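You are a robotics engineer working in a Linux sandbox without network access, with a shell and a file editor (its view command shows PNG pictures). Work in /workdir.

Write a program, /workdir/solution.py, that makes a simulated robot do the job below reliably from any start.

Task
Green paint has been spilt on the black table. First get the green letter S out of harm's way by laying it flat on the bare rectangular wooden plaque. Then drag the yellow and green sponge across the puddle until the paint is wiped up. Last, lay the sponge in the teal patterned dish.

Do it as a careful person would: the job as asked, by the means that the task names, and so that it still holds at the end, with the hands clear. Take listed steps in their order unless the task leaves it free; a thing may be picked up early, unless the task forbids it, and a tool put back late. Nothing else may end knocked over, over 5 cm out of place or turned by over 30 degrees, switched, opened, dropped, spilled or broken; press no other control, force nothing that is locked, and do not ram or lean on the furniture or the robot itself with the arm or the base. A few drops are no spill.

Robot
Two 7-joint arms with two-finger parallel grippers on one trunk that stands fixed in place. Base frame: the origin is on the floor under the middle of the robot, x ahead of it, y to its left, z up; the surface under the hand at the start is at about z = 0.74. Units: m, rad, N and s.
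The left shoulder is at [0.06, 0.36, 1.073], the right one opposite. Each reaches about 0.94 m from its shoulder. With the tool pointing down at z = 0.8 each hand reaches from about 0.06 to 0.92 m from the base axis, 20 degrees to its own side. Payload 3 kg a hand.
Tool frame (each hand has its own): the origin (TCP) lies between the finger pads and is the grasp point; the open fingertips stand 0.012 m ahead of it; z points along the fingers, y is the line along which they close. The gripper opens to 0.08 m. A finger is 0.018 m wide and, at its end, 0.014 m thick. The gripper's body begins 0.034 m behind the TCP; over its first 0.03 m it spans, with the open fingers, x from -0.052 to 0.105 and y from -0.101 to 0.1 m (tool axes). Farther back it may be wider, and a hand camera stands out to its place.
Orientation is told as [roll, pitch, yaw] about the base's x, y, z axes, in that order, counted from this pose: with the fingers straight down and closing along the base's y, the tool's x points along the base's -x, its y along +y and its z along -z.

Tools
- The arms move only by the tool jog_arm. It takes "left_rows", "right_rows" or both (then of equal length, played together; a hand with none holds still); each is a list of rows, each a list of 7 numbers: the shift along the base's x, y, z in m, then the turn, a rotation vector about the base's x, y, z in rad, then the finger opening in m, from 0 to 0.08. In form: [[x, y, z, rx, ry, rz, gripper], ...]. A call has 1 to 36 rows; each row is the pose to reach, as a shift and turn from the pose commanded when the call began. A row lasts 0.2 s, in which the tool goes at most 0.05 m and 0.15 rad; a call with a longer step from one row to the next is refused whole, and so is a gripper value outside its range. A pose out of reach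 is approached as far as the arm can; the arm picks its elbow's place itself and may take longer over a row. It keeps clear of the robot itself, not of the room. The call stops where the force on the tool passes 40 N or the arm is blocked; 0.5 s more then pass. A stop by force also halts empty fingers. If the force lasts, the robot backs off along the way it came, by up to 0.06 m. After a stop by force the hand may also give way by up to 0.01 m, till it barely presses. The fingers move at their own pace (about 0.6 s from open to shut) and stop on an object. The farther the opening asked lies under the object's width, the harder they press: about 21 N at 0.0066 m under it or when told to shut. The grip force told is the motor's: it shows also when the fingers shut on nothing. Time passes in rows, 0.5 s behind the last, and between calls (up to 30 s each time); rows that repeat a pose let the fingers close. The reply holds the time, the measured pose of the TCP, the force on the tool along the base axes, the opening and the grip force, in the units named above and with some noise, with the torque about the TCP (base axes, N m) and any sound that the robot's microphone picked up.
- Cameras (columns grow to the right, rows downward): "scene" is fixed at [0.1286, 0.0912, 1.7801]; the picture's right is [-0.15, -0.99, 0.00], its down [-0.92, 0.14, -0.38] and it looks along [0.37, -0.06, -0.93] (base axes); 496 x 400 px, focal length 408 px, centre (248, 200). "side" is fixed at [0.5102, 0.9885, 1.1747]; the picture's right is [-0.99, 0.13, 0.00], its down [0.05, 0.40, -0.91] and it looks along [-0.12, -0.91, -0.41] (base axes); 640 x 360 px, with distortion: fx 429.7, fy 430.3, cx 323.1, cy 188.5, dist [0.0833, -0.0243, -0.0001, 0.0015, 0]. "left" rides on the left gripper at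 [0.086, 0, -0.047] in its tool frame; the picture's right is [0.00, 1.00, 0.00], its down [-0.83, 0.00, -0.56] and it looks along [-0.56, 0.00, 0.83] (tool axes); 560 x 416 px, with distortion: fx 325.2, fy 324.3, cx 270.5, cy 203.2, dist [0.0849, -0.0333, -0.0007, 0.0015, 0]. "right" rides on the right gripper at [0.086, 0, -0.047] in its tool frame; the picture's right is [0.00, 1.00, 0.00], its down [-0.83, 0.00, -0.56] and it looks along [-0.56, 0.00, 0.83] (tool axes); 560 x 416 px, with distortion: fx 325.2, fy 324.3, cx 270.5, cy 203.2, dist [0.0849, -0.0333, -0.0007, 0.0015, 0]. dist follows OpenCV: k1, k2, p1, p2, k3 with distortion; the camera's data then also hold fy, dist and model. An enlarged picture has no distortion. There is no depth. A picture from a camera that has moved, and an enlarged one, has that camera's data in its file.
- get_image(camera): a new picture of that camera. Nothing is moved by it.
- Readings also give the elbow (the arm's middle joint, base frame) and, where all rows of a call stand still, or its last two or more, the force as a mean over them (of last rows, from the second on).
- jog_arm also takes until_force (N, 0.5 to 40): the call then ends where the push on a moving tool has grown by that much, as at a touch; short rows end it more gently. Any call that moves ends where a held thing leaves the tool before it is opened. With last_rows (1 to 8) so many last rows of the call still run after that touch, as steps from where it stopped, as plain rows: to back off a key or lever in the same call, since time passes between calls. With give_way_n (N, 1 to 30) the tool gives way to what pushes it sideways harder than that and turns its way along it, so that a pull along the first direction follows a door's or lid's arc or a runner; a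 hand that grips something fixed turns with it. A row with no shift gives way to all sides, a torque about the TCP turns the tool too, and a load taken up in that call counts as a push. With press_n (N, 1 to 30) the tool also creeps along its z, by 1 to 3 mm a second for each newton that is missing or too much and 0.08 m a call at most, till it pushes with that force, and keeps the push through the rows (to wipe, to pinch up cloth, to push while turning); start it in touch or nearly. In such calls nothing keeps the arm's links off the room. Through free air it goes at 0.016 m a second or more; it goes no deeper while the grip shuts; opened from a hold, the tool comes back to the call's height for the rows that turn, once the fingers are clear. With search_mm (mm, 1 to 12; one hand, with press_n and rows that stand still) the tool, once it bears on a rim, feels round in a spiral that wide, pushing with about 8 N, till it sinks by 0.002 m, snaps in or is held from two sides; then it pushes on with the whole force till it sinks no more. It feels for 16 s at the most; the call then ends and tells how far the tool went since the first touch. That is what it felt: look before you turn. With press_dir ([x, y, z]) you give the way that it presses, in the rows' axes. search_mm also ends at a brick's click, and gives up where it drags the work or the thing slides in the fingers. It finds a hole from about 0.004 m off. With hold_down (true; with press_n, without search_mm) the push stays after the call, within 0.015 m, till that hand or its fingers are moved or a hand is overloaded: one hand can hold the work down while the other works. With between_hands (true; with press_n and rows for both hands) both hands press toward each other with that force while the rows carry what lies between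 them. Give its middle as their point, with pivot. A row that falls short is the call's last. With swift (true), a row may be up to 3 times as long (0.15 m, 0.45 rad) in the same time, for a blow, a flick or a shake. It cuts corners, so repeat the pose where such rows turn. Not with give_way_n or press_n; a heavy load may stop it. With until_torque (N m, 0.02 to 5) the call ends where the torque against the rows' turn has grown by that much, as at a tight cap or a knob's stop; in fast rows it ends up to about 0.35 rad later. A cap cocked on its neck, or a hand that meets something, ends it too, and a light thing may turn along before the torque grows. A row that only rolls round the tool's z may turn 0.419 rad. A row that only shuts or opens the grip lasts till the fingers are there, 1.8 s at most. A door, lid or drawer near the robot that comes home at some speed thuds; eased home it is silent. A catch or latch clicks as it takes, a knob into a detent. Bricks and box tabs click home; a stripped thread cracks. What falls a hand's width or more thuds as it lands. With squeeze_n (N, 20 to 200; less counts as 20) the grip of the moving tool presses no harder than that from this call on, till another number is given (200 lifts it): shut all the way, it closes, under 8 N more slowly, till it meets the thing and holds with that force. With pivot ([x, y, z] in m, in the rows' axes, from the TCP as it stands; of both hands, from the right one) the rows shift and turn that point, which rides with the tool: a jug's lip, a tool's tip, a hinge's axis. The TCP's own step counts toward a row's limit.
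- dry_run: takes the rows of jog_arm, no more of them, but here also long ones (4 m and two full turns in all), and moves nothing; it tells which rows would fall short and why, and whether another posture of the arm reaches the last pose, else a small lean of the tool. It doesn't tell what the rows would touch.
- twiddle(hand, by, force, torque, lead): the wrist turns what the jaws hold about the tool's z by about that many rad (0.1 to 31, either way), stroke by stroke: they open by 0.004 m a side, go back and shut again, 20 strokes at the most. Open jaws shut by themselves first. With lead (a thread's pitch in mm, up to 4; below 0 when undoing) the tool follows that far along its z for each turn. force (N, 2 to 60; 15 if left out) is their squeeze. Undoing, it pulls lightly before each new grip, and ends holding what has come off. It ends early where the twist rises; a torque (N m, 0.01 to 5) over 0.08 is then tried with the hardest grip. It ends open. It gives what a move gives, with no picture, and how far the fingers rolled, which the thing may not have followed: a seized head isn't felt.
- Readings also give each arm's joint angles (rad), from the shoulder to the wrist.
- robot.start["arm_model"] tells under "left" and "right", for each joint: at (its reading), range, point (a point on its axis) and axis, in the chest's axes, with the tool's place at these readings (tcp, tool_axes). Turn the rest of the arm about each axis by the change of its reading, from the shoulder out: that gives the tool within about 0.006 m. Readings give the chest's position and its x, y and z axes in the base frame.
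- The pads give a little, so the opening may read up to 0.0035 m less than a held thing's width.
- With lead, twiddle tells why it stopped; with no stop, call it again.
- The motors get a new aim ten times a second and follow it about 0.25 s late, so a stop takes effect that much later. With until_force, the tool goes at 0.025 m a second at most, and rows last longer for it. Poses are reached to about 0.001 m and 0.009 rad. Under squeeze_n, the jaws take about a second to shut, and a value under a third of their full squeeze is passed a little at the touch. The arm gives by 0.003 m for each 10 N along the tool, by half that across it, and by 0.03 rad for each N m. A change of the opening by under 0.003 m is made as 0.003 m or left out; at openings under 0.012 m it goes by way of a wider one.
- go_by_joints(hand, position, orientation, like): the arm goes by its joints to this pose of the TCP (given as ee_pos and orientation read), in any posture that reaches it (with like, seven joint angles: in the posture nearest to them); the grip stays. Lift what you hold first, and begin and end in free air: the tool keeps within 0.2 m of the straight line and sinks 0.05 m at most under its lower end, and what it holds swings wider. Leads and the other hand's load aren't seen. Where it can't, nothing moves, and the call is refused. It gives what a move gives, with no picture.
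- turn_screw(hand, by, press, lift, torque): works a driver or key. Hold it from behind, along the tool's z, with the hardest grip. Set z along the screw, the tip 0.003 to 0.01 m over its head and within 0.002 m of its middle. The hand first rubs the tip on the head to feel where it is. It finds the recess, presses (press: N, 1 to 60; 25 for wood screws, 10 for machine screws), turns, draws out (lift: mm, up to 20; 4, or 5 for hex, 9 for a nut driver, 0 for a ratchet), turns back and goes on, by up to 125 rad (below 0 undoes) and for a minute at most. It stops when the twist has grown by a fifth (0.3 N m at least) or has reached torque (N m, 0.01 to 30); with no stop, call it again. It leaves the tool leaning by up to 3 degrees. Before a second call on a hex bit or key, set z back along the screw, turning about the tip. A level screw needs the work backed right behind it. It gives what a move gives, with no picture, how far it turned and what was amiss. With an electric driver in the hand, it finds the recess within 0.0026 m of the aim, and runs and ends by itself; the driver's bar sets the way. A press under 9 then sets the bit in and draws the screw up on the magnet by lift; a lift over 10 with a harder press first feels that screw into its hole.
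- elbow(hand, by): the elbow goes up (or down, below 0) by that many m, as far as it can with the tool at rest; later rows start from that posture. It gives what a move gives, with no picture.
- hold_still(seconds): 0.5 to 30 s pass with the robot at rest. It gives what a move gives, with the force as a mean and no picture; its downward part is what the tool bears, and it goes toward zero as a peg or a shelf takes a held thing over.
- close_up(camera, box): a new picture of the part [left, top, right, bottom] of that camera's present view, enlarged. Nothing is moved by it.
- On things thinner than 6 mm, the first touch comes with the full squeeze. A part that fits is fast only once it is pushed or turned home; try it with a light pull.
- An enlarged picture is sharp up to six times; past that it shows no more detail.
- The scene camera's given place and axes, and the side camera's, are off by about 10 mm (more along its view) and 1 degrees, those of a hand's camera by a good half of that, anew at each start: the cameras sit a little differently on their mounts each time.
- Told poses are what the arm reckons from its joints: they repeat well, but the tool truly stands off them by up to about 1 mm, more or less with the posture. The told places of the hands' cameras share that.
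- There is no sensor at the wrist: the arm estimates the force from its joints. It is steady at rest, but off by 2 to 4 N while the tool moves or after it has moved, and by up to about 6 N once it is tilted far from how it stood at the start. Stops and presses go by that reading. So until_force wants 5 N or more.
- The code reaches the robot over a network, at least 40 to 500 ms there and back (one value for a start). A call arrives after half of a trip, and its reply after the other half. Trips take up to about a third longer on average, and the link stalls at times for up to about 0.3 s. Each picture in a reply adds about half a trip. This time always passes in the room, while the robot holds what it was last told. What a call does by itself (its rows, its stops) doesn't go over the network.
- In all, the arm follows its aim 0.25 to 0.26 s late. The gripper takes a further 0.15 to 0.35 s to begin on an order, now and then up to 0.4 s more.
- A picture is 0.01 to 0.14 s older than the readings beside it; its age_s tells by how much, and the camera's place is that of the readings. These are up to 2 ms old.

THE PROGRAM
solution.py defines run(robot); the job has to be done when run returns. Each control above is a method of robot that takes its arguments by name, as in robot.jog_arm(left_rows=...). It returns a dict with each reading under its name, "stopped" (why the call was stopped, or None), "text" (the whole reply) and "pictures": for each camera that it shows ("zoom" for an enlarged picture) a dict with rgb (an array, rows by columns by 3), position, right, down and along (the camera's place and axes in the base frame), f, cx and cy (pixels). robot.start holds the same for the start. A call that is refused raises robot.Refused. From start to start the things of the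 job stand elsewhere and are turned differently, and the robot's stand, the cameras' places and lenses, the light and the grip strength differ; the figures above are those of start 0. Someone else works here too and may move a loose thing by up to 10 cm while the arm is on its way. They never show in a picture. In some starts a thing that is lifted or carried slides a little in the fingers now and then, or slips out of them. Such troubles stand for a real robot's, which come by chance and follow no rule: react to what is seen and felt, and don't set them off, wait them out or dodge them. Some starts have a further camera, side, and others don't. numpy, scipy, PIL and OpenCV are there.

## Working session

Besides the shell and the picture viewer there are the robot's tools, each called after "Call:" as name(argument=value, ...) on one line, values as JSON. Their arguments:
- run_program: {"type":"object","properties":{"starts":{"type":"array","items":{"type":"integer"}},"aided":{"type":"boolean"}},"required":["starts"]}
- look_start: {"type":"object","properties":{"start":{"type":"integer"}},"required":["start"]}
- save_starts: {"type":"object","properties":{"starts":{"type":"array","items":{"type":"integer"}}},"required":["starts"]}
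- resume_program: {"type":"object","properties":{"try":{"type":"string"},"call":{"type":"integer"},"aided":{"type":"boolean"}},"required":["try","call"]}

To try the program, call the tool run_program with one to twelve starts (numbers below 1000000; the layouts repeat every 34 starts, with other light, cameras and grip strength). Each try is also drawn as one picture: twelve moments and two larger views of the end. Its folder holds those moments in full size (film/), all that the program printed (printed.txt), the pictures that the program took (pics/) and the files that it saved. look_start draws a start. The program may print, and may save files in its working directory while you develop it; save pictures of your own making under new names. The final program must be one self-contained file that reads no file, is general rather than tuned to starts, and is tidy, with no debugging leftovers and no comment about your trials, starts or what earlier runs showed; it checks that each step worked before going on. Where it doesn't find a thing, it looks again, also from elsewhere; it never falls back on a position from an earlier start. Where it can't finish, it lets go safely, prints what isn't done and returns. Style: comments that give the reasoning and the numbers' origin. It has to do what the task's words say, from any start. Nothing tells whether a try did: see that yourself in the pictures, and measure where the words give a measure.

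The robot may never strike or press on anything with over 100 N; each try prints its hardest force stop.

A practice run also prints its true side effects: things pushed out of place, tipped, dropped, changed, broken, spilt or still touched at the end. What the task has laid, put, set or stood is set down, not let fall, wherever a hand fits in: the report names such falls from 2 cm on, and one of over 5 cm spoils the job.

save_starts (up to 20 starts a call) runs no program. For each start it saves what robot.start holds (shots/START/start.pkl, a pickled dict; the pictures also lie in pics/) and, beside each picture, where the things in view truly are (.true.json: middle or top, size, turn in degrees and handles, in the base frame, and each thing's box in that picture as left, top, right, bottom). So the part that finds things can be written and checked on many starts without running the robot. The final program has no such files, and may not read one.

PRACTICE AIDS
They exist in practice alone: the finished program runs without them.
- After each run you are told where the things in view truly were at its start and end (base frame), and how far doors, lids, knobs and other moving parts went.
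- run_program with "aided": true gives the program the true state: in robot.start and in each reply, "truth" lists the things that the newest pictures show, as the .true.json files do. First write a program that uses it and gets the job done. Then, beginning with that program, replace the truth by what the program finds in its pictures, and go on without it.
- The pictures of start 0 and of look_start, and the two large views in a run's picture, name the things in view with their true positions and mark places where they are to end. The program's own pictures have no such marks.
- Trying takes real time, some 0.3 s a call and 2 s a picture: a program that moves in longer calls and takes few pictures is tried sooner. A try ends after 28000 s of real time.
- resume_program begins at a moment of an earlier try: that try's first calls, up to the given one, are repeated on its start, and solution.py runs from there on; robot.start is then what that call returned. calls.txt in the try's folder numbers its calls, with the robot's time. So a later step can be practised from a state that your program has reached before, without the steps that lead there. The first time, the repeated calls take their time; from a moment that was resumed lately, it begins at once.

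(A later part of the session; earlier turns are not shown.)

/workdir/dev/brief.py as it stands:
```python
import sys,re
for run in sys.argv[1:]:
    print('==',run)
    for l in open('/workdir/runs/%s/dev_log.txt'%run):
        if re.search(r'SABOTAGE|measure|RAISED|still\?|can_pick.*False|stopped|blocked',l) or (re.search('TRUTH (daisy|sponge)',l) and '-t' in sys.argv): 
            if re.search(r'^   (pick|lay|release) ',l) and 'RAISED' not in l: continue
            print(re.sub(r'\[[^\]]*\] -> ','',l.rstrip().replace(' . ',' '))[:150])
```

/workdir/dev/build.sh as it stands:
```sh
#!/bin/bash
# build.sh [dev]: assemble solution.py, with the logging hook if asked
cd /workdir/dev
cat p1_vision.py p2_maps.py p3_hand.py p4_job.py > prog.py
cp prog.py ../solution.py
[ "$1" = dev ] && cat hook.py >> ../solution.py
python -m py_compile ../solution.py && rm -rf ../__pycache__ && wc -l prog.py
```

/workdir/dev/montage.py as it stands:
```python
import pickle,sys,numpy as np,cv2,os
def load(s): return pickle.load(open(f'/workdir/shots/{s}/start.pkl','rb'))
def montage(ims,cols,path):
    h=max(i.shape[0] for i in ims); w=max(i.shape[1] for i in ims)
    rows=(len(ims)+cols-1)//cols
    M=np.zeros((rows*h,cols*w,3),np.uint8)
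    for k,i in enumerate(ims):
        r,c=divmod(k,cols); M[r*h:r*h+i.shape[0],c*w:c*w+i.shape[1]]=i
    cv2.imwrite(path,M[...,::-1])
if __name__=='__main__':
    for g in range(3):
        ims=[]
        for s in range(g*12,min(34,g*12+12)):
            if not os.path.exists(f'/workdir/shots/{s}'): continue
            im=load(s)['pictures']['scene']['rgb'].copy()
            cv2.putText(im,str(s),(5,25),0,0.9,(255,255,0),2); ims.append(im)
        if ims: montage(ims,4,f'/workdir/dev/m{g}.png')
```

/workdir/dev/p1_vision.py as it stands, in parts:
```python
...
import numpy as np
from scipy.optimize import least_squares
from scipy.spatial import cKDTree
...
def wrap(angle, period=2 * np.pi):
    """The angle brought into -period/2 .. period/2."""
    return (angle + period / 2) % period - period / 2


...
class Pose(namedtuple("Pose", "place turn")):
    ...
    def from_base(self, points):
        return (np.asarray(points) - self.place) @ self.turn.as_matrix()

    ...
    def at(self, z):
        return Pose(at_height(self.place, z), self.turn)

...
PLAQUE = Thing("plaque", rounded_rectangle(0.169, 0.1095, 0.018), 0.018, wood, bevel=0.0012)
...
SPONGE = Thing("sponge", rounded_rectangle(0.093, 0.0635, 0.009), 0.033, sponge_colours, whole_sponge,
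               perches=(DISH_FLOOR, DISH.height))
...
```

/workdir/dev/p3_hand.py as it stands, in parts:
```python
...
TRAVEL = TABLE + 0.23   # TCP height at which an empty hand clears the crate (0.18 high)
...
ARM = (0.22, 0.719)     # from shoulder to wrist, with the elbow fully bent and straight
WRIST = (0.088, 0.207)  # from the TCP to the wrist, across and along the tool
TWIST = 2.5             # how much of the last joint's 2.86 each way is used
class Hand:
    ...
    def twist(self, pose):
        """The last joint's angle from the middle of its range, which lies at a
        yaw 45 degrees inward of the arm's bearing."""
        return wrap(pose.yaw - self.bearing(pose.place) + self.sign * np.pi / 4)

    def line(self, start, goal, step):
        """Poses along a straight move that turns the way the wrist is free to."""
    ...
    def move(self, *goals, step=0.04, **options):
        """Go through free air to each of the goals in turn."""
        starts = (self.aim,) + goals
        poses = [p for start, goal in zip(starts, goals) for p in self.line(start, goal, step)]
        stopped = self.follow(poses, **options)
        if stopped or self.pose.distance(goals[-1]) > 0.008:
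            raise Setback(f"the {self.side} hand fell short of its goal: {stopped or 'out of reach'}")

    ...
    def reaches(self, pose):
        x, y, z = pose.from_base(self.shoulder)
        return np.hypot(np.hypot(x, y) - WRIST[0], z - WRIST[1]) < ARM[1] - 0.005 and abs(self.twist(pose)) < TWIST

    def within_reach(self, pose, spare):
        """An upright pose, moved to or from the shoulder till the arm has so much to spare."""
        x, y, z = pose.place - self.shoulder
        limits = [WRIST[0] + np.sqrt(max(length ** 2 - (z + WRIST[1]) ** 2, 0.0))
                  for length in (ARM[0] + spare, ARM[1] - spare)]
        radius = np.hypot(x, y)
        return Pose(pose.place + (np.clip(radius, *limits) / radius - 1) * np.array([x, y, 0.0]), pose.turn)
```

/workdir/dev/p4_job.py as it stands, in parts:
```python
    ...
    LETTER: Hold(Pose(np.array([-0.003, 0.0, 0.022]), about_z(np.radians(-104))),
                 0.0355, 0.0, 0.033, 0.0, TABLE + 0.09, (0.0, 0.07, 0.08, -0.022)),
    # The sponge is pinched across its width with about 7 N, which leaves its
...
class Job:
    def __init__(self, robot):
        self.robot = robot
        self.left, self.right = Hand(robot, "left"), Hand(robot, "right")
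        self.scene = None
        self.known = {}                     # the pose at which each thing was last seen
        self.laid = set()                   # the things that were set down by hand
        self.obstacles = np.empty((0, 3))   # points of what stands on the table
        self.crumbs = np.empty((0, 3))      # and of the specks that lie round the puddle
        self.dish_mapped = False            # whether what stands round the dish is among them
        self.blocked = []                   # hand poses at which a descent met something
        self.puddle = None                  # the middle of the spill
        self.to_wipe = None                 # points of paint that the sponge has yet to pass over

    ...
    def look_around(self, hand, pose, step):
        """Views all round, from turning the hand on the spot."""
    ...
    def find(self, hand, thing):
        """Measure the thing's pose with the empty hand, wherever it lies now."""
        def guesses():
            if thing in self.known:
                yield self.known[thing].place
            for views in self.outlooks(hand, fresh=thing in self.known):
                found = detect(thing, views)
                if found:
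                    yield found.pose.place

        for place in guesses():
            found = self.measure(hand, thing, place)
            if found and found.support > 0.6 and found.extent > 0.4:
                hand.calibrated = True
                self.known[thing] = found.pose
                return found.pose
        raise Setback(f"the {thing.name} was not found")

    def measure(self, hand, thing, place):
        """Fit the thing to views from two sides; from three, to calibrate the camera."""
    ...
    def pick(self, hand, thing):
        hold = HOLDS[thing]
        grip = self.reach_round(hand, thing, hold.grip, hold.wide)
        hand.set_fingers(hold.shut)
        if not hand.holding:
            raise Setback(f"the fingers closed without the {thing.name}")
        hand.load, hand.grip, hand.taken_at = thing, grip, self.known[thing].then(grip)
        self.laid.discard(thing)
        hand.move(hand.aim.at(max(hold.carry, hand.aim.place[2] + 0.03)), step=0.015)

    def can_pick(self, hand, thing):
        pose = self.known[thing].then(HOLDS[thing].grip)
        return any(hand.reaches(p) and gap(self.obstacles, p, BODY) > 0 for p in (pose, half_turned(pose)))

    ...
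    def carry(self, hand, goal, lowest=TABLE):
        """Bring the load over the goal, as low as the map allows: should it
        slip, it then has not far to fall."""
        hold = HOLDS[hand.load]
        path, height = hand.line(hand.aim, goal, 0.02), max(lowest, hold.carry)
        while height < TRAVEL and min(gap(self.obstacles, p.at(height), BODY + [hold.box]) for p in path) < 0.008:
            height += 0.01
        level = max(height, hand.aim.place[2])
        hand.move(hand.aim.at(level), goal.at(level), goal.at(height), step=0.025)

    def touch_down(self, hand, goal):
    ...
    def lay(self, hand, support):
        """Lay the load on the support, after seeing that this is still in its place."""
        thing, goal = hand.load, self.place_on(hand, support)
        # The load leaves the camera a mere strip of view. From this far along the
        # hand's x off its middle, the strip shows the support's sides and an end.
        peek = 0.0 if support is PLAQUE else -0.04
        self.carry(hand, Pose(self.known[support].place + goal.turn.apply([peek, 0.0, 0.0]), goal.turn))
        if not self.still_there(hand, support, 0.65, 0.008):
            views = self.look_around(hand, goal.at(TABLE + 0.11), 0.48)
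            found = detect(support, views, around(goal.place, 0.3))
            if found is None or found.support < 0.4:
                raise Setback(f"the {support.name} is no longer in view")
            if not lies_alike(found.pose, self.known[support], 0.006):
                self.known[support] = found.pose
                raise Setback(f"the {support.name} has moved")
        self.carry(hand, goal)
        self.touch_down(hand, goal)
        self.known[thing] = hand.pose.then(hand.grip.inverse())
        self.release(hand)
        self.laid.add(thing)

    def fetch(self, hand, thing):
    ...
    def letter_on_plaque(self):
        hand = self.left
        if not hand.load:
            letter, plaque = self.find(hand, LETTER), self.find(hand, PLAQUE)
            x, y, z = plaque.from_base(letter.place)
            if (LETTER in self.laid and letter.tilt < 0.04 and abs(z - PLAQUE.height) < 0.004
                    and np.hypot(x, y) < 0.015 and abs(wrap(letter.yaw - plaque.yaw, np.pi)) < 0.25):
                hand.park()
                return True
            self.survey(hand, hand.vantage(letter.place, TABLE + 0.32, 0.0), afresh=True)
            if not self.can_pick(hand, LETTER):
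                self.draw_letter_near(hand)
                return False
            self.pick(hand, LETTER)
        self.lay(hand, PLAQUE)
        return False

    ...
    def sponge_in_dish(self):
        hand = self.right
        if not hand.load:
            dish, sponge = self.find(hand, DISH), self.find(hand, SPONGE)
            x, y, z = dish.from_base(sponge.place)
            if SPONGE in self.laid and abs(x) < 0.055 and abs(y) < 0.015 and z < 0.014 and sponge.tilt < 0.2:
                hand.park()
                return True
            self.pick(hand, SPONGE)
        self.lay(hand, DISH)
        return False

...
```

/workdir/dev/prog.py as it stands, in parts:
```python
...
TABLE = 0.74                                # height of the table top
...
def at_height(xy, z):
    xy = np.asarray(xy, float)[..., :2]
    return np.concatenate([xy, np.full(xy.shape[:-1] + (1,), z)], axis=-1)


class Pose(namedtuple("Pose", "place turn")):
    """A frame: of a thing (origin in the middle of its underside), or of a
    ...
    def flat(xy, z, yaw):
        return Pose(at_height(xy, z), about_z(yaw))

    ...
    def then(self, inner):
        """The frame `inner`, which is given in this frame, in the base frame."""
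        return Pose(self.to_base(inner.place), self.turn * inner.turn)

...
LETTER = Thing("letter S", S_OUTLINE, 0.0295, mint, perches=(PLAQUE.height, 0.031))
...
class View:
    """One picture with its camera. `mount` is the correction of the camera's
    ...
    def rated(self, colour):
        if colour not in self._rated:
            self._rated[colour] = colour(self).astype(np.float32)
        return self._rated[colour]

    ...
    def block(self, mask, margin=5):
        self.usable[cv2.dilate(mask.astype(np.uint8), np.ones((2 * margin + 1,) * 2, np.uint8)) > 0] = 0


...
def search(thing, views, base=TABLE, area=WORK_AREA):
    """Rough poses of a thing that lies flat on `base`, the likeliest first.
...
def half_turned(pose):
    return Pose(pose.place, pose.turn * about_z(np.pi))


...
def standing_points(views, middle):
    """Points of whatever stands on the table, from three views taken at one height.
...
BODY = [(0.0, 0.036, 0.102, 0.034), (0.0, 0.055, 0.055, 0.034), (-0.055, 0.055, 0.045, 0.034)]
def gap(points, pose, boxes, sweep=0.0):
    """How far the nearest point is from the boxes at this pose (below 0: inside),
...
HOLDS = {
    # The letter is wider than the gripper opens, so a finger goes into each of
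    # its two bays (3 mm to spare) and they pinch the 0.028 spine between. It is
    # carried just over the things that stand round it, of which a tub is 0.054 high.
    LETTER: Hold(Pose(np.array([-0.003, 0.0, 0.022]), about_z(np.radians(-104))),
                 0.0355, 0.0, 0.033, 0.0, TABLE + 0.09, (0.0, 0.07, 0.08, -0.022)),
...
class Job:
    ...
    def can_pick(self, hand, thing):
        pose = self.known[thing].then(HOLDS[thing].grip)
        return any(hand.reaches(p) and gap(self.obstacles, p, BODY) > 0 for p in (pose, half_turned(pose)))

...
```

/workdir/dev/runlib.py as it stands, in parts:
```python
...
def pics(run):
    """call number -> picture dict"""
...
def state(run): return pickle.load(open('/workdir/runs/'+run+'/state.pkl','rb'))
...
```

```bash
cd /workdir/dev; python brief.py 016_start66 016_start62 | cut -c1-120; python brief.py 016_start57 | sed -n 1,32p | cut -c1-120;  grep -B6 -m1 "right hand fell short" ../runs/016_start57/dev_log.txt | cut -c1-220
```

```text
== 016_start66
   measure left letter S Fit(P(0.6894 0.0244 0.7400 y0.3 t0.0) s0.81 e2.28)
   measure left plaque Fit(P(0.4592 0.4231 0.7400 y83.4 t0.0) s0.99 e1.99)
   can_pick left letter S -> False
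   still? letter S Fit(P(0.6892 0.0243 0.7400 y0.1 t0.0) s0.81 e0.61) shift 0.0002
   still? letter S Fit(P(0.6897 0.0253 0.7400 y0.4 t0.0) s0.81 e0.44) shift 0.0010
   measure left letter S Fit(P(0.6380 0.0270 0.7400 y2.8 t0.0) s0.79 e1.55)
   measure left plaque Fit(P(0.4587 0.4233 0.7400 y83.5 t0.0) s0.99 e1.99)
   still? letter S Fit(P(0.6384 0.0272 0.7400 y2.7 t0.0) s0.70 e0.52) shift 0.0005
   still? letter S Fit(P(0.6382 0.0270 0.7400 y2.7 t0.0) s0.54 e0.31) shift 0.0002
SABOTAGE drop letter S P(0.4778 0.3758 0.8405 y-29.7 t0.3)
   measure left letter S Fit(P(0.5417 -0.0464 0.7580 y54.3 t0.0) s0.11 e0.21)
   measure left letter S Fit(P(0.4805 0.3786 0.7580 y77.2 t0.0) s0.90 e1.72)
   measure left plaque Fit(P(0.4588 0.4236 0.7400 y83.4 t0.0) s0.99 e1.21)
   still? letter S Fit(P(0.4797 0.3795 0.7580 y77.0 t0.0) s0.79 e0.59) shift 0.0012
   still? letter S Fit(P(0.4794 0.3798 0.7580 y77.1 t0.0) s0.68 e0.39) shift 0.0016
SABOTAGE move plaque P(0.4907 0.3657 0.7400 y83.4 t0.0)
   still? plaque Fit(P(0.4907 0.3657 0.7400 y83.4 t0.0) s0.00 e0.00) shift 0.0000
   lay left plaque RAISED the plaque has moved
   still? plaque Fit(P(0.4586 0.4242 0.7400 y83.6 t0.0) s0.95 e0.29) shift 0.0017
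109 t213.4 left 21 {'until_force': 6} [0.459, 0.4207, 0.7801] [-0.002, 0.0, -0.366] F [-0.5, -0.2, -1.9] 0.0274 31.8 sto
   measure left letter S Fit(P(0.4586 0.4240 0.7580 y86.2 t0.0) s0.91 e1.76)
   measure left plaque Fit(P(0.4590 0.4230 0.7400 y83.4 t0.0) s0.97 e0.77)
   measure right dish Fit(P(0.4796 -0.3045 0.7400 y16.0 t0.0) s0.93 e2.79)
   measure right sponge Fit(P(0.5361 -0.0911 0.7400 y54.3 t0.0) s0.99 e1.97)
   still? sponge Fit(P(0.5361 -0.0893 0.7400 y54.4 t0.0) s0.97 e0.97) shift 0.0017
   still? sponge Fit(P(0.5364 -0.0894 0.7400 y53.4 t0.0) s0.98 e0.85) shift 0.0017
162 t315.8 right 16 {'until_force': 6} [0.4369, 0.0727, 0.7649] [-0.004, 0.002, 1.047] F [-0.7, -0.1, 3.7] 0.0396 7.5 st
167 t336.0 right 16 {'until_force': 6} [0.4536, 0.051, 0.7656] [-0.004, 0.0, 1.571] F [-1.9, -2.0, 3.4] 0.0396 6.8 stopp
172 t353.6 right 16 {'until_force': 6} [0.4815, -0.0576, 0.7667] [-0.004, 0.005, 2.358] F [-0.6, -0.2, 2.3] 0.0395 6.8 s
177 t368.8 right 19 {'until_force': 6} [0.462, 0.0542, 0.7649] [-0.002, 0.002, 1.569] F [0.6, -1.7, 3.6] 0.0396 7.3 stop
191 t406.6 right 16 {'until_force': 6} [0.5852, -0.1049, 0.7656] [0.0, 0.0, -0.525] F [0.1, -1.2, 1.1] 0.0396 7.2 stoppe
SABOTAGE drop sponge P(0.4807 -0.2964 0.8006 y11.3 t0.0)
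   measure right dish Fit(P(0.4797 -0.3046 0.7400 y15.9 t0.0) s0.91 e1.82)
   measure right sponge Fit(P(0.4781 -0.2939 0.7400 y10.7 t0.0) s0.89 e1.19)
   still? sponge Fit(P(0.4813 -0.2955 0.7400 y11.4 t0.0) s0.69 e0.69) shift 0.0036
   still? sponge Fit(P(0.4817 -0.2958 0.7400 y11.3 t0.0) s0.43 e0.37) shift 0.0041
222 t469.6 right 12 {'until_force': 8} [0.4786, -0.2934, 0.772] [0.005, 0.002, 0.192] F [1.1, -1.3, 0.2] 0.076 0.0 stopp
223 t470.7 right 3 {'until_force': 8} [0.4785, -0.2937, 0.7719] [0.007, -0.002, 0.189] F [-0.2, -0.5, 0.6] 0.076 0.0 sto
   pick right sponge RAISED the fingers met something on their way round the sponge
   measure right dish Fit(P(0.4796 -0.3046 0.7400 y15.9 t0.0) s0.92 e1.84)
   measure right sponge Fit(P(0.4781 -0.2963 0.7450 y10.8 t0.0) s0.82 e1.64)
   still? sponge Fit(P(0.4790 -0.2991 0.7450 y10.9 t0.0) s0.53 e0.53) shift 0.0029
   still? sponge Fit(P(0.4776 -0.2985 0.7450 y10.3 t0.0) s0.53 e0.46) shift 0.0022
238 t501.9 right 12 {'until_force': 8} [0.4783, -0.2965, 0.7721] [-0.007, 0.0, -2.956] F [0.4, -0.8, 0.8] 0.076 0.0 stop
SABOTAGE move dish P(0.4083 -0.3398 0.7400 y15.9 t0.0)
   still? dish Fit(P(0.4147 -0.3356 0.7400 y20.0 t0.0) s0.08 e0.02) shift 0.0076
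   lay right dish RAISED the dish has moved
   still? dish Fit(P(0.4819 -0.3034 0.7400 y15.8 t0.0) s0.98 e0.31) shift 0.0024
270 t558.4 right 14 {'until_force': 6} [0.4828, -0.306, 0.7716] [-0.002, 0.003, 0.277] F [-0.7, -0.3, 2.6] 0.0394 7.2 st
   measure right dish Fit(P(0.4797 -0.3045 0.7400 y15.9 t0.0) s0.91 e1.83)
   measure right sponge Fit(P(0.4815 -0.3059 0.7450 y14.9 t0.0) s0.80 e1.60)
   measure left letter S Fit(P(0.4586 0.4238 0.7580 y86.1 t0.0) s0.93 e1.79)
   measure left plaque Fit(P(0.4590 0.4234 0.7400 y83.4 t0.0) s1.00 e0.82)
== 016_start62
   measure left letter S Fit(P(0.7384 0.0237 0.7400 y0.0 t0.0) s0.82 e2.30)
   measure left plaque Fit(P(0.5155 0.4074 0.7400 y93.3 t0.0) s1.00 e2.00)
   can_pick left letter S -> False
   still? letter S Fit(P(0.7279 0.0262 0.7400 y-4.5 t0.0) s0.24 e0.16) shift 0.0108
   draw_letter_near left RAISED the letter S has moved
   measure left letter S Fit(P(0.8033 0.0171 0.7400 y-1.0 t0.0) s0.84 e1.50)
   measure left plaque Fit(P(0.5156 0.4074 0.7400 y93.3 t0.0) s1.00 e1.99)
   can_pick left letter S -> False
   still? letter S Fit(P(0.8030 0.0178 0.7400 y-1.0 t0.0) s0.86 e0.56) shift 0.0007
   still? letter S Fit(P(0.8031 0.0181 0.7400 y-0.8 t0.0) s0.87 e0.41) shift 0.0010
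   measure left letter S Fit(P(0.7520 0.0189 0.7400 y2.2 t0.0) s0.84 e1.64)
   measure left plaque Fit(P(0.5157 0.4073 0.7400 y93.3 t0.0) s0.99 e1.99)
   can_pick left letter S -> False
   still? letter S Fit(P(0.7512 0.0194 0.7400 y2.2 t0.0) s0.87 e0.56) shift 0.0010
   still? letter S Fit(P(0.7513 0.0197 0.7400 y2.4 t0.0) s0.97 e0.46) shift 0.0011
   measure left letter S Fit(P(0.6997 0.0206 0.7400 y4.4 t0.0) s0.84 e1.63)
   measure left plaque Fit(P(0.5158 0.4074 0.7400 y93.3 t0.0) s1.00 e2.00)
   still? letter S Fit(P(0.6991 0.0210 0.7400 y4.3 t0.0) s0.85 e0.59) shift 0.0008
   still? letter S Fit(P(0.6996 0.0213 0.7400 y4.3 t0.0) s0.75 e0.33) shift 0.0007
SABOTAGE drop letter S P(0.6088 0.2082 0.8406 y-56.2 t0.1)
   measure left letter S Fit(P(0.6103 0.2096 0.7710 y48.1 t0.0) s0.78 e0.94)
   measure left plaque Fit(P(0.5158 0.4073 0.7400 y93.3 t0.0) s1.00 e2.00)
   still? letter S Fit(P(0.6094 0.2098 0.7710 y47.9 t0.0) s0.76 e0.52) shift 0.0009
   still? letter S Fit(P(0.6095 0.2100 0.7710 y48.0 t0.0) s0.80 e0.36) shift 0.0009
SABOTAGE move plaque P(0.5983 0.3988 0.7400 y93.3 t0.0)
116 t247.8 left 12  [0.6007, 0.3477, 0.8495] [0.0, -0.002, -0.394] F [0.3, 0.6, 0.0] 0.0 29.6 stopped in row 9 (left han
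   lay left plaque RAISED the letter S slipped out of the fingers
   measure left letter S Fit(P(0.6015 0.3163 0.7610 y81.1 t16.3) s0.87 e1.57)
   measure left plaque Fit(P(0.5147 0.4087 0.7400 y92.6 t0.0) s0.95 e1.49)
   still? letter S Fit(P(0.6013 0.3165 0.7610 y80.8 t16.3) s0.88 e0.61) shift 0.0003
   still? letter S Fit(P(0.6012 0.3167 0.7610 y81.0 t16.3) s0.88 e0.38) shift 0.0005
   still? plaque Fit(P(0.5150 0.4088 0.7400 y93.1 t0.0) s0.98 e0.35) shift 0.0003
141 t295.8 left 21 {'until_force': 6} [0.5152, 0.4058, 0.787] [-0.002, 0.003, -0.199] F [0.0, -0.8, -0.5] 0.027 38.0 sto
142 t296.8 left 7 {'until_force': 6} [0.5155, 0.4059, 0.7869] [-0.002, 0.003, -0.199] F [-0.5, -1.0, 0.1] 0.027 38.1 sto
   measure left letter S Fit(P(0.5128 0.4085 0.7580 y94.5 t0.0) s0.94 e1.80)
   measure left plaque Fit(P(0.5152 0.4084 0.7400 y93.1 t0.0) s1.00 e0.76)
   measure right dish Fit(P(0.5244 -0.3835 0.7400 y125.0 t0.0) s0.95 e2.85)
   measure right sponge Fit(P(0.5023 -0.1512 0.7400 y145.1 t0.0) s0.97 e1.94)
   still? sponge Fit(P(0.5012 -0.1526 0.7400 y145.0 t0.0) s0.96 e0.96) shift 0.0018
   still? sponge Fit(P(0.5010 -0.1522 0.7400 y145.0 t0.0) s0.97 e0.84) shift 0.0017
SABOTAGE drop sponge P(0.6533 -0.0251 0.8001 y60.1 t0.2)
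   measure right sponge Fit(P(0.6545 -0.0238 0.7400 y58.5 t0.0) s0.99 e1.86)
   still? sponge Fit(P(0.6548 -0.0214 0.7400 y58.9 t0.0) s0.96 e0.96) shift 0.0025
   still? sponge Fit(P(0.6548 -0.0212 0.7400 y58.6 t0.0) s0.95 e0.84) shift 0.0027
212 t430.1 right 16 {'until_force': 6} [0.4839, 0.0736, 0.7672] [-0.002, 0.0, 1.044] F [1.0, 0.0, 2.3] 0.04 7.3 stopped 
217 t450.1 right 16 {'until_force': 6} [0.5024, 0.0512, 0.7675] [-0.002, 0.002, 1.561] F [0.7, -1.6, 1.4] 0.04 7.2 stopp
222 t471.9 right 16 {'until_force': 6} [0.5258, -0.053, 0.7663] [-0.002, 0.004, -0.791] F [1.4, 0.4, 3.2] 0.04 7.6 stopp
227 t490.6 right 19 {'until_force': 6} [0.5108, 0.0536, 0.7661] [0.0, -0.004, 1.567] F [1.4, 0.7, 3.2] 0.04 6.8 stopped 
241 t529.6 right 16 {'until_force': 6} [0.6159, -0.0693, 0.7661] [-0.004, 0.005, -1.046] F [3.0, -0.7, 2.2] 0.04 6.8 sto
255 t564.6 right 16 {'until_force': 6} [0.7233, -0.0398, 0.7663] [0.005, 0.001, -0.268] F [2.3, 0.2, 1.6] 0.04 6.8 stopp
SABOTAGE move dish P(0.4976 -0.3987 0.7400 y125.0 t0.0)
   still? dish Fit(P(0.5042 -0.3969 0.7400 y124.6 t0.0) s0.27 e0.09) shift 0.0069
   lay right dish RAISED the dish has moved
   still? dish Fit(P(0.5230 -0.3836 0.7400 y125.0 t0.0) s0.87 e0.29) shift 0.0027
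296 t642.1 right 14 {'until_force': 6} [0.5271, -0.382, 0.7702] [0.002, 0.003, 2.166] F [1.9, 0.4, 2.7] 0.04 7.2 stopped
   measure right dish Fit(P(0.5247 -0.3832 0.7400 y124.9 t0.0) s1.00 e1.99)
   measure right sponge Fit(P(0.5253 -0.3797 0.7450 y123.8 t0.0) s0.92 e1.84)
   measure left letter S Fit(P(0.5129 0.4084 0.7580 y94.5 t0.0) s0.94 e1.80)
   measure left plaque Fit(P(0.5153 0.4088 0.7400 y93.2 t0.0) s0.98 e0.73)
== 016_start57
   measure left letter S Fit(P(0.5886 0.0240 0.7400 y0.5 t0.0) s0.80 e2.29)
   measure left plaque Fit(P(0.3596 0.4021 0.7400 y174.5 t0.0) s1.00 e2.00)
   still? letter S Fit(P(0.5785 0.0296 0.7400 y5.5 t0.0) s0.06 e0.05) shift 0.0115
   pick left letter S RAISED the letter S has moved
   measure left letter S Fit(P(0.5169 0.0498 0.7400 y-2.8 t0.0) s0.78 e1.41)
   measure left plaque Fit(P(0.3600 0.4018 0.7400 y174.5 t0.0) s1.00 e2.00)
   still? letter S Fit(P(0.5160 0.0501 0.7400 y-2.9 t0.0) s0.83 e0.64) shift 0.0010
   still? letter S Fit(P(0.5161 0.0503 0.7400 y-3.2 t0.0) s0.55 e0.34) shift 0.0009
SABOTAGE drop letter S P(0.3850 0.3385 0.8301 y-108.9 t0.2)
   measure left letter S Fit(P(0.3557 -0.1630 0.7400 y44.6 t0.0) s0.14 e0.16)
   measure left letter S Fit(P(0.3707 0.3184 0.7522 y-4.9 t12.6) s0.91 e1.72)
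   measure left plaque Fit(P(0.3590 0.4008 0.7400 y173.9 t0.0) s1.00 e1.43)
   still? letter S Fit(P(0.3706 0.3186 0.7522 y-5.1 t12.6) s0.90 e0.69) shift 0.0002
   still? letter S Fit(P(0.3707 0.3186 0.7522 y-5.2 t12.6) s0.70 e0.42) shift 0.0002
SABOTAGE move plaque P(0.4166 0.4570 0.7400 y173.9 t0.0)
   still? plaque Fit(P(0.4166 0.4570 0.7400 y173.9 t0.0) s0.00 e0.00) shift 0.0000
   lay left plaque RAISED the plaque has moved
   still? plaque Fit(P(0.3591 0.4008 0.7400 y173.8 t0.0) s1.00 e0.34) shift 0.0015
108 t253.8 left 21 {'until_force': 6} [0.3575, 0.4009, 0.7931] [-0.002, -0.004, -1.914] F [-0.9, -0.2, -1.0] 0.0266 38.9
109 t255.1 left 9 {'until_force': 6} [0.3574, 0.4017, 0.7935] [0.0, -0.002, -1.918] F [0.3, 0.0, -1.1] 0.0266 39.6 stopp
   measure left letter S Fit(P(0.3607 0.4034 0.7580 y-3.5 t0.0) s0.93 e1.79)
   measure left plaque Fit(P(0.3592 0.4014 0.7400 y173.9 t0.0) s1.00 e0.75)
   measure right dish Fit(P(0.3819 -0.3480 0.7400 y29.8 t0.0) s0.94 e2.83)
   measure right sponge Fit(P(0.3804 -0.1492 0.7400 y26.5 t0.0) s1.00 e2.00)
   still? sponge Fit(P(0.3814 -0.1483 0.7400 y26.5 t0.0) s1.00 e1.00) shift 0.0013
   still? sponge Fit(P(0.3817 -0.1487 0.7400 y25.8 t0.0) s1.00 e0.86) shift 0.0014
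162 t376.4 right 16 {'until_force': 6} [0.3347, 0.0754, 0.766] [0.002, 0.0, 1.044] F [1.8, 0.6, 2.2] 0.04 7.4 stopped in
167 t398.1 right 16 {'until_force': 6} [0.3535, 0.0503, 0.7661] [0.002, 0.002, 1.564] F [1.8, 0.2, 2.2] 0.04 6.7 stopped
172 t420.7 right 16 {'until_force': 6} [0.3794, -0.0533, 0.7652] [-0.005, 0.0, -0.787] F [1.2, -0.8, 2.6] 0.04 7.6 stopp
177 t440.3 right 16 {'until_force': 6} [0.355, 0.0521, 0.7656] [0.002, 0.002, 1.569] F [0.9, -0.3, 2.3] 0.04 7.9 stopped
182 t457.5 right 16 {'until_force': 6} [0.3454, -0.0143, 0.7664] [0.002, 0.004, 2.087] F [0.5, 0.0, 2.7] 0.04 6.8 stoppe
   roomiest . right list182 list182 -> P(0.3449 -0.3160 0.7710 y29.8 t0.0)
235 t595.0 right 9  [0.3099, -0.336, 0.8004] [-0.005, -0.002, 0.52] F [0.0, 1.6, -0.3] 0.0396 6.8 
236 picture right
      TRUTH sponge [0.311, -0.336, 0.789] None None
   still? dish Fit(P(0.3472 -0.3193 0.7400 y30.4 t0.0) s0.20 e0.06) shift 0.0041
237 t597.3 right 27  [0.3111, -0.336, 0.825] [0.0, 0.0, 0.52] F [0.6, 1.7, -0.6] 0.0396 7.1 
   lay . right dish RAISED the right hand fell short of its goal: out of reach
```

```bash
cd /workdir/dev; cat > t_x.py <<'EOF'
from runlib import *
from prog import *
from multiprocessing import Pool
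def one(run):
    st=state(run); P=pics(run); last=[]
    for l in open('/workdir/runs/%s/dev_log.txt'%run):
        m=re.match(r'(\d+) picture left',l)
        if m: last.append(int(m.group(1)))
        m=re.search(r'measure . left letter S.*P\((\S+) (\S+) (\S+) y(\S+)',l)
        if m: x,y,z,a=map(float,m.groups()); S=Pose.flat([x,y],z,np.radians(a))
        if 'can_pick' in l: break
    else: return run
    views=[View(P[n],st['left']) for n in last[-3:]]
    for v in views:
        rows,cols=np.indices(v.usable.shape); p=v.picture
        v.usable[(rows>p['cy']+.28*p['f'])&(np.abs(cols-p['cx'])>(.04-.012)/.092*p['f'])]=0
        v.block(v.rated(sponge_colours)>.5,6)
    pts=standing_points(views,S.place)
    g=S.then(HOLDS[LETTER].grip)
    rel=pts-at_height(S.place,TABLE)
    tub=rel[np.linalg.norm(rel[:,:2]-[.066,.136],axis=1)<.065]
    b=lambda p,boxes:gap(pts,p,boxes)
    return "%s gaps %.4f %.4f  (bar %.4f) tub pts %d top %s"%(run,b(g,BODY),b(half_turned(g),BODY),b(g,BODY[:2]),len(tub),np.round(np.percentile(tub[:,2],[50,90,100]),3) if len(tub) else '')
runs=[d.split('/')[-2] for d in sorted(glob.glob('/workdir/runs/01[46]*/state.pkl'))]
cv2.setNumThreads(1)
with Pool(2) as p: print("\n".join(p.map(one,runs)))
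EOF
python t_x.py; grep -c "can_pick.*False" ../runs/01[46]*/dev_log.txt | grep -v ":0"
```

```text
014_start48 gaps -0.0050 0.0190  (bar 0.0190) tub pts 710 top [0.049 0.052 0.061]
014_start49 gaps 0.0010 0.0190  (bar 0.0190) tub pts 765 top [0.049 0.052 0.058]
014_start50 gaps 0.0012 0.0010  (bar 0.0160) tub pts 305 top [0.052 0.055 0.058]
014_start51 gaps 0.0040 0.0190  (bar 0.0190) tub pts 488 top [0.046 0.052 0.058]
014_start52 gaps -0.0050 0.0160  (bar 0.0160) tub pts 695 top [0.049 0.055 0.061]
014_start55 gaps 0.0250 0.0010  (bar 0.0250) tub pts 371 top [0.046 0.052 0.061]
014_start56 gaps 0.0010 0.0160  (bar 0.0160) tub pts 798 top [0.049 0.052 0.058]
014_start57
014_start58 gaps -0.0016 0.0190  (bar 0.0190) tub pts 580 top [0.049 0.055 0.058]
014_start59 gaps 0.0050 0.0160  (bar 0.0160) tub pts 312 top [0.046 0.055 0.061]
014_start60 gaps 0.0010 0.0160  (bar 0.0160) tub pts 893 top [0.052 0.055 0.061]
014_start61 gaps 0.0010 0.0160  (bar 0.0160) tub pts 794 top [0.052 0.055 0.061]
016_start57 gaps 0.0040 0.0250  (bar 0.0250) tub pts 757 top [0.046 0.052 0.055]
016_start62 gaps -0.0020 0.0160  (bar 0.0160) tub pts 667 top [0.049 0.055 0.061]
016_start64 gaps -0.0020 0.0190  (bar 0.0190) tub pts 834 top [0.052 0.058 0.061]
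016_start65 gaps 0.0035 0.0190  (bar 0.0190) tub pts 331 top [0.046 0.052 0.058]
016_start66 gaps -0.0050 0.0160  (bar 0.0160) tub pts 692 top [0.046 0.055 0.061]
016_start67 gaps 0.0010 0.0250  (bar 0.0250) tub pts 786 top [0.049 0.052 0.058]
../runs/014_start48/dev_log.txt:1
../runs/014_start52/dev_log.txt:1
../runs/014_start60/dev_log.txt:1
../runs/016_start62/dev_log.txt:3
../runs/016_start64/dev_log.txt:1
../runs/016_start66/dev_log.txt:1
```

```bash
cd /workdir/dev; python - <<'EOF'
s=open('p1_vision.py').read()
s=s.replace("from scipy.optimize","from scipy.ndimage import maximum_filter1d\nfrom scipy.optimize")
open('p1_vision.py','w').write(s)

s=open('p3_hand.py').read()
s=s.replace('''        x, y, z = pose.from_base(self.shoulder)
        return np.hypot(np.hypot(x, y) - WRIST[0], z - WRIST[1]) < ARM[1] - 0.005 and abs(self.twist(pose)) < TWIST
''','''        """With its elbow swung aside the arm gets as near as 0.265 to the shoulder's axis."""
        x, y, z = pose.from_base(self.shoulder)
        return (np.hypot(np.hypot(x, y) - WRIST[0], z - WRIST[1]) < ARM[1] - 0.005
                and np.hypot(x, y) > 0.265 and abs(self.twist(pose)) < TWIST)
''')
open('p3_hand.py','w').write(s)

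s=open('p4_job.py').read()
def rep(a,b):
    global s
    assert s.count(a)==1,(s.count(a),a)
    s=s.replace(a,b)
rep("0.0, TABLE + 0.09, (0.0","0.0, TABLE + 0.085, (0.0")
rep('''        self.laid = set()                   # the things that were set down by hand
''','')
rep("        self.laid.discard(thing)\n","")
rep("        self.laid.add(thing)\n","")
rep('''            if (LETTER in self.laid and letter.tilt < 0.04 and abs(z - PLAQUE.height) < 0.004
                    and np.hypot(x, y) < 0.015 and abs(wrap(letter.yaw - plaque.yaw, np.pi)) < 0.25):''',
'''            # The letter is as wide as the plaque, so it is to lie along it and in its middle.
            if (letter.tilt < 0.04 and abs(z - PLAQUE.height) < 0.004
                    and np.hypot(x, y) < 0.015 and abs(wrap(letter.yaw - plaque.yaw, np.pi)) < 0.25):''')
rep("            if SPONGE in self.laid and abs(x) < 0.055","            # So it lies on the dish's flat, and not propped on its rim.\n            if abs(x) < 0.055")
rep('''            found = self.measure(hand, thing, place)
''','''            found = self.measure(hand, thing, place)
            if found and found.support > 0.4 and np.linalg.norm((found.pose.place - place)[:2]) > 0.04:
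                found = self.measure(hand, thing, found.pose.place)   # the first view was not aimed at it
''')
rep('''        pose = self.known[thing].then(HOLDS[thing].grip)
        return any(hand.reaches(p) and gap(self.obstacles, p, BODY) > 0 for p in (pose, half_turned(pose)))''',
'''        """The map has things up to 0.008 too high."""
        pose = self.known[thing].then(HOLDS[thing].grip)
        return any(hand.reaches(p) and gap(self.obstacles, p, BODY) > -0.009 for p in (pose, half_turned(pose)))''')
rep('''        hold = HOLDS[hand.load]
        path, height = hand.line(hand.aim, goal, 0.02), max(lowest, hold.carry)
        while height < TRAVEL and min(gap(self.obstacles, p.at(height), BODY + [hold.box]) for p in path) < 0.008:
            height += 0.01
        level = max(height, hand.aim.place[2])
        hand.move(hand.aim.at(level), goal.at(level), goal.at(height), step=0.025)
''','''        hold, heights = HOLDS[hand.load], []
        path = [hand.aim] + hand.line(hand.aim, goal, 0.02)
        for pose in path:
            heights.append(max(lowest, hold.carry))
            while heights[-1] < TRAVEL and gap(self.obstacles, pose.at(heights[-1]), BODY + [hold.box]) < 0.008:
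                heights[-1] += 0.01
        # The arm cuts corners, so it rises two steps early and sinks two steps late.
        hand.move(*map(Pose.at, path, maximum_filter1d(heights, 5)), step=0.025)
''')
rep('''        self.carry(hand, Pose(self.known[support].place + goal.turn.apply([peek, 0.0, 0.0]), goal.turn))
''','''        over = Pose(self.known[support].place + goal.turn.apply([peek, 0.0, 0.0]), goal.turn)
        self.carry(hand, hand.within_reach(over.at(HOLDS[thing].carry), 0.0))
''')
rep("self.look_around(hand, goal.at(TABLE + 0.11), 0.48)","self.look_around(hand, hand.within_reach(goal.at(TABLE + 0.11), 0.0), 0.48)")
open('p4_job.py','w').write(s)
EOF
sed -n '/def line/,/def follow/p' p3_hand.py
```

```text
    def line(self, start, goal, step):
        """Poses along a straight move that turns the way the wrist is free to."""
        yaws = [self.bearing(p.place) - self.sign * np.pi / 4 + self.twist(p) for p in (start, goal)]
        leans = [(about_z(-p.yaw) * p.turn).as_rotvec() for p in (start, goal)]
        turn = abs(yaws[1] - yaws[0]) + np.linalg.norm(leans[1] - leans[0])
        # At 0.085 rad a row, the 36 rows of a call stay under half a turn.
        count = int(max(np.linalg.norm(goal.place - start.place) / step, turn / 0.085)) + 1
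        return [Pose(start.place + s * (goal.place - start.place),
                     about_z(yaws[0] + s * (yaws[1] - yaws[0]))
                     * Rotation.from_rotvec(leans[0] + s * (leans[1] - leans[0])))
                for s in np.arange(1, count + 1) / count]

    def follow(self, poses, **options):
```

```bash
cd /workdir/dev; ./build.sh dev; cat sabotage.py >> ../solution.py; sed -i 's/if re.search(r.SABOTAGE|measure|RAISED|still\\?|can_pick.\*False|stopped|blocked.,l)/if re.search(r"SABOTAGE|measure|RAISED|still\\?|can_pick.*False|blocked",l)/' brief.py; cat brief.py | head -6
```

```text
1156 prog.py
import sys,re
for run in sys.argv[1:]:
    print('==',run)
    for l in open('/workdir/runs/%s/dev_log.txt'%run):
        if re.search(r"SABOTAGE|measure|RAISED|still\?|can_pick.*False|blocked",l) or (re.search('TRUTH (daisy|sponge)',l) and '-t' in sys.argv): 
            if re.search(r'^   (pick|lay|release) ',l) and 'RAISED' not in l: continue
```

Call:
run_program(starts=[91,68,71,72,75,79], aided=true)

```text
start 91: the program ran to its end; ended at 519 s after 252 calls; force stops 0; side effects: none; picture: runs/017_start91/film.png
truly, at the start (base frame, m): daisy letter middle [0.588, 0.024, 0.758], turned -90.0 degrees; bare plaque middle [0.36, 0.402, 0.749], turned -6.0 degrees; sponge middle [0.382, -0.149, 0.756]; patterned dish top [0.383, -0.348, 0.745], turned -150.0 degrees; flowered mug middle [0.661, -0.145, 0.791], turned -154.0 degrees; filler crumb middle [0.562, -0.082, 0.741], turned -39.0 degrees; tub lid middle [0.654, 0.16, 0.789], turned -144.0 degrees; mosaic letter middle [0.568, 0.323, 0.755], turned -90.0 degrees; filler tub middle [0.654, 0.16, 0.765], turned -144.0 degrees; stencilled serif letter middle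 [0.463, 0.157, 0.755], turned -90.0 degrees; patterned dish middle [0.383, -0.348, 0.75], turned -150.0 degrees; stencilled tee letter middle [0.565, 0.449, 0.755], turned -90.0 degrees; jar lid middle [0.817, 0.334, 0.819], turned -155.0 degrees; jar lid middle [0.778, 0.082, 0.805], turned -97.0 degrees; painted crate middle [0.83, -0.389, 0.829], turned -150.0 degrees; sage paint jar middle [0.817, 0.334, 0.782], turned -155.0 degrees
truly, at the end (base frame, m): daisy letter middle [0.358, 0.403, 0.776], turned -93.0 degrees; bare plaque middle [0.36, 0.403, 0.749], turned -5.0 degrees; sponge middle [0.383, -0.347, 0.761]; patterned dish top [0.383, -0.348, 0.745], turned -150.0 degrees; filler crumb middle [0.486, 0.539, 0.741], turned 14.0 degrees; stencilled tee letter middle [0.565, 0.449, 0.755], turned -90.0 degrees; patterned dish middle [0.383, -0.348, 0.75], turned -150.0 degrees; mosaic letter middle [0.568, 0.323, 0.755], turned -90.0 degrees
truly, parts that move: phone cover turns from 0 (shut) to 175 (open) degrees: -0 at the start, -0 to -0 on the way, -0 at the end
the letter S slipped out of the fingers
the plaque has moved
the sponge slipped out of the fingers
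paint left: 14.4 cm2
paint left: 0.0 cm2
the dish has moved
Done.

start 68: the program ran to its end; ended at 570 s after 260 calls; force stops 0; side effects: none; picture: runs/017_start68/film.png
truly, at the start (base frame, m): daisy letter middle [0.688, 0.074, 0.758], turned -90.0 degrees; bare plaque middle [0.458, 0.456, 0.749], turned 49.0 degrees; sponge middle [0.438, -0.03, 0.756]; patterned dish top [0.472, -0.286, 0.745], turned -56.0 degrees; flowered mug middle [0.761, -0.095, 0.791], turned -154.0 degrees; filler crumb middle [0.662, -0.032, 0.741], turned -39.0 degrees; patterned dish middle [0.472, -0.286, 0.75], turned -56.0 degrees; filler crumb middle [0.519, 0.252, 0.741], turned -90.0 degrees; stencilled serif letter middle [0.563, 0.207, 0.755], turned -90.0 degrees; mosaic letter middle [0.668, 0.373, 0.755], turned -90.0 degrees; stencilled tee letter middle [0.665, 0.499, 0.755], turned -90.0 degrees; tub lid middle [0.754, 0.211, 0.789], turned -144.0 degrees; filler tub middle [0.754, 0.211, 0.765], turned -144.0 degrees; jar lid middle [0.878, 0.133, 0.805], turned -97.0 degrees; painted crate middle [0.93, -0.339, 0.829], turned -150.0 degrees
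truly, at the end (base frame, m): daisy letter middle [0.457, 0.456, 0.776], turned -41.0 degrees; bare plaque middle [0.458, 0.456, 0.749], turned 49.0 degrees; sponge middle [0.471, -0.287, 0.761]; patterned dish top [0.472, -0.286, 0.745], turned -56.0 degrees; filler crumb middle [0.586, 0.589, 0.741], turned 14.0 degrees; stencilled tee letter middle [0.665, 0.499, 0.755], turned -90.0 degrees; mosaic letter middle [0.669, 0.373, 0.755], turned -90.0 degrees; patterned dish middle [0.472, -0.286, 0.75], turned -56.0 degrees
truly, parts that move: phone cover turns from 0 (shut) to 175 (open) degrees: -0 at the start, -0 to -0 on the way, -0 at the end
the letter S slipped out of the fingers
the plaque has moved
paint left: 12.0 cm2
paint left: 0.0 cm2
the sponge slipped out of the fingers
the dish has moved
Done.

start 71: the program ran to its end; ended at 519 s after 256 calls; force stops 0; side effects: none; picture: runs/017_start71/film.png
truly, at the start (base frame, m): daisy letter middle [0.638, 0.024, 0.758], turned -90.0 degrees; bare plaque middle [0.405, 0.422, 0.749], turned 179.0 degrees; sponge middle [0.372, -0.119, 0.756]; patterned dish top [0.4, -0.325, 0.745], turned 102.0 degrees; stencilled serif letter middle [0.513, 0.157, 0.755], turned -90.0 degrees; filler crumb middle [0.469, 0.202, 0.741], turned -90.0 degrees; flowered mug middle [0.711, -0.145, 0.791], turned -154.0 degrees; mosaic letter middle [0.618, 0.323, 0.755], turned -90.0 degrees; filler crumb middle [0.612, -0.082, 0.741], turned -39.0 degrees; tub lid middle [0.704, 0.161, 0.789], turned -144.0 degrees; filler tub middle [0.704, 0.161, 0.765], turned -144.0 degrees; patterned dish middle [0.4, -0.325, 0.75], turned 102.0 degrees; stencilled tee letter middle [0.615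, 0.449, 0.755], turned -90.0 degrees; painted crate middle [0.88, -0.389, 0.829], turned -150.0 degrees; jar lid middle [0.828, 0.083, 0.805], turned -97.0 degrees; mint paint jar middle [0.828, 0.083, 0.775], turned -97.0 degrees
truly, at the end (base frame, m): daisy letter middle [0.406, 0.423, 0.776], turned -91.0 degrees; bare plaque middle [0.405, 0.422, 0.749], turned 179.0 degrees; sponge middle [0.401, -0.325, 0.761]; patterned dish top [0.4, -0.325, 0.745], turned 102.0 degrees; filler crumb middle [0.536, 0.539, 0.741], turned 14.0 degrees; stencilled tee letter middle [0.615, 0.449, 0.755], turned -90.0 degrees; patterned dish middle [0.4, -0.325, 0.75], turned 102.0 degrees; mosaic letter middle [0.619, 0.323, 0.755], turned -90.0 degrees
truly, parts that move: phone cover turns from 0 (shut) to 175 (open) degrees: -0 at the start, -0 to -0 on the way, -0 at the end
the letter S slipped out of the fingers
the plaque has moved
the sponge slipped out of the fingers
paint left: 14.3 cm2
paint left: 0.0 cm2
the dish has moved
Done.

start 72: the program ran to its end; ended at 498 s after 204 calls; force stops 0; side effects: sponge was let fall 3 cm into its place; picture: runs/017_start72/film.png
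truly, at the start (base frame, m): daisy letter middle [0.688, 0.024, 0.758], turned -90.0 degrees; bare plaque middle [0.467, 0.421, 0.749], turned -109.0 degrees; sponge middle [0.511, -0.165, 0.756]; patterned dish top [0.471, -0.422, 0.745], turned 107.0 degrees; patterned dish middle [0.471, -0.422, 0.75], turned 107.0 degrees; stencilled serif letter middle [0.563, 0.156, 0.755], turned -90.0 degrees; filler crumb middle [0.519, 0.202, 0.741], turned -90.0 degrees; flowered mug middle [0.761, -0.145, 0.791], turned -154.0 degrees; mosaic letter middle [0.668, 0.322, 0.755], turned -90.0 degrees; filler crumb middle [0.662, -0.082, 0.741], turned -39.0 degrees; tub lid middle [0.754, 0.16, 0.789], turned -144.0 degrees; filler tub middle [0.754, 0.16, 0.765], turned -144.0 degrees; stencilled tee letter middle [0.665, 0.449, 0.755], turned -90.0 degrees; jar lid middle [0.878, 0.082, 0.805], turned -97.0 degrees
truly, at the end (base frame, m): daisy letter middle [0.468, 0.42, 0.776], turned -19.0 degrees; bare plaque middle [0.467, 0.421, 0.749], turned -109.0 degrees; sponge middle [0.474, -0.413, 0.761]; patterned dish top [0.471, -0.422, 0.745], turned 107.0 degrees; filler crumb middle [0.586, 0.539, 0.741], turned 14.0 degrees; patterned dish middle [0.471, -0.422, 0.75], turned 107.0 degrees; stencilled tee letter middle [0.665, 0.449, 0.755], turned -90.0 degrees
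truly, parts that move: phone cover turns from 0 (shut) to 175 (open) degrees: -0 at the start, -0 to -0 on the way, -0 at the end
the letter S slipped out of the fingers
the plaque has moved
paint left: 9.0 cm2
paint left: 0.0 cm2
the sponge slipped out of the fingers
Done.

start 75: the program ran to its end; ended at 548 s after 261 calls; force stops 0; side effects: none; picture: runs/017_start75/film.png
truly, at the start (base frame, m): daisy letter middle [0.688, 0.024, 0.758], turned -90.0 degrees; bare plaque middle [0.447, 0.42, 0.749], turned -92.0 degrees; sponge middle [0.426, -0.094, 0.756]; patterned dish top [0.502, -0.337, 0.745], turned 98.0 degrees; filler crumb middle [0.519, 0.202, 0.741], turned -90.0 degrees; stencilled serif letter middle [0.563, 0.157, 0.755], turned -90.0 degrees; mosaic letter middle [0.668, 0.323, 0.755], turned -90.0 degrees; flowered mug middle [0.761, -0.145, 0.791], turned -154.0 degrees; patterned dish middle [0.502, -0.337, 0.75], turned 98.0 degrees; tub lid middle [0.754, 0.161, 0.789], turned -144.0 degrees; filler tub middle [0.754, 0.161, 0.765], turned -144.0 degrees; filler crumb middle [0.662, -0.082, 0.741], turned -39.0 degrees; stencilled tee letter middle [0.665, 0.449, 0.755], turned -90.0 degrees; painted crate middle [0.93, -0.389, 0.829], turned -150.0 degrees
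truly, at the end (base frame, m): daisy letter middle [0.445, 0.42, 0.776], turned 0.0 degrees; bare plaque middle [0.447, 0.42, 0.749], turned -92.0 degrees; sponge middle [0.503, -0.337, 0.761]; patterned dish top [0.502, -0.337, 0.745], turned 98.0 degrees; filler crumb middle [0.586, 0.539, 0.741], turned 14.0 degrees; stencilled tee letter middle [0.665, 0.449, 0.755], turned -90.0 degrees; patterned dish middle [0.502, -0.337, 0.75], turned 98.0 degrees
truly, parts that move: phone cover turns from 0 (shut) to 175 (open) degrees: -0 at the start, -0 to -0 on the way, -0 at the end
the letter S slipped out of the fingers
the plaque has moved
the sponge slipped out of the fingers
paint left: 11.8 cm2
paint left: 0.0 cm2
the dish has moved
Done.

start 79: the program ran to its end; ended at 438 s after 206 calls; force stops 0; side effects: sponge was let fall 3 cm into its place; picture: runs/017_start79/film.png
truly, at the start (base frame, m): daisy letter middle [0.677, 0.054, 0.758], turned -77.0 degrees; bare plaque middle [0.451, 0.391, 0.749], turned -179.0 degrees; sponge middle [0.517, -0.118, 0.756]; patterned dish top [0.474, -0.271, 0.745], turned 7.0 degrees; stencilled serif letter middle [0.563, 0.206, 0.755], turned -90.0 degrees; filler crumb middle [0.519, 0.252, 0.741], turned -90.0 degrees; mosaic letter middle [0.668, 0.372, 0.755], turned -90.0 degrees; tub lid middle [0.754, 0.21, 0.789], turned -144.0 degrees; patterned dish middle [0.474, -0.271, 0.75], turned 7.0 degrees; flowered mug middle [0.761, -0.095, 0.791], turned -154.0 degrees; filler tub middle [0.754, 0.21, 0.765], turned -144.0 degrees; stencilled tee letter middle [0.665, 0.499, 0.755], turned -90.0 degrees; filler crumb middle [0.662, -0.032, 0.741], turned -39.0 degrees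; jar lid middle [0.917, 0.384, 0.819], turned -155.0 degrees; jar lid middle [0.878, 0.132, 0.805], turned -97.0 degrees; sage paint jar middle [0.917, 0.384, 0.782], turned -155.0 degrees
truly, at the end (base frame, m): daisy letter middle [0.45, 0.399, 0.776], turned -83.0 degrees; bare plaque middle [0.45, 0.397, 0.749], turned -177.0 degrees; sponge middle [0.482, -0.261, 0.761]; patterned dish top [0.474, -0.271, 0.745], turned 7.0 degrees; stencilled tee letter middle [0.665, 0.499, 0.755], turned -90.0 degrees; mosaic letter middle [0.668, 0.372, 0.755], turned -90.0 degrees; patterned dish middle [0.474, -0.271, 0.75], turned 7.0 degrees
truly, parts that move: phone cover turns from 0 (shut) to 175 (open) degrees: -0 at the start, -0 to -0 on the way, -0 at the end
the letter S slipped out of the fingers
the plaque has moved
paint left: 13.0 cm2
paint left: 0.0 cm2
the sponge slipped out of the fingers
Done.
```

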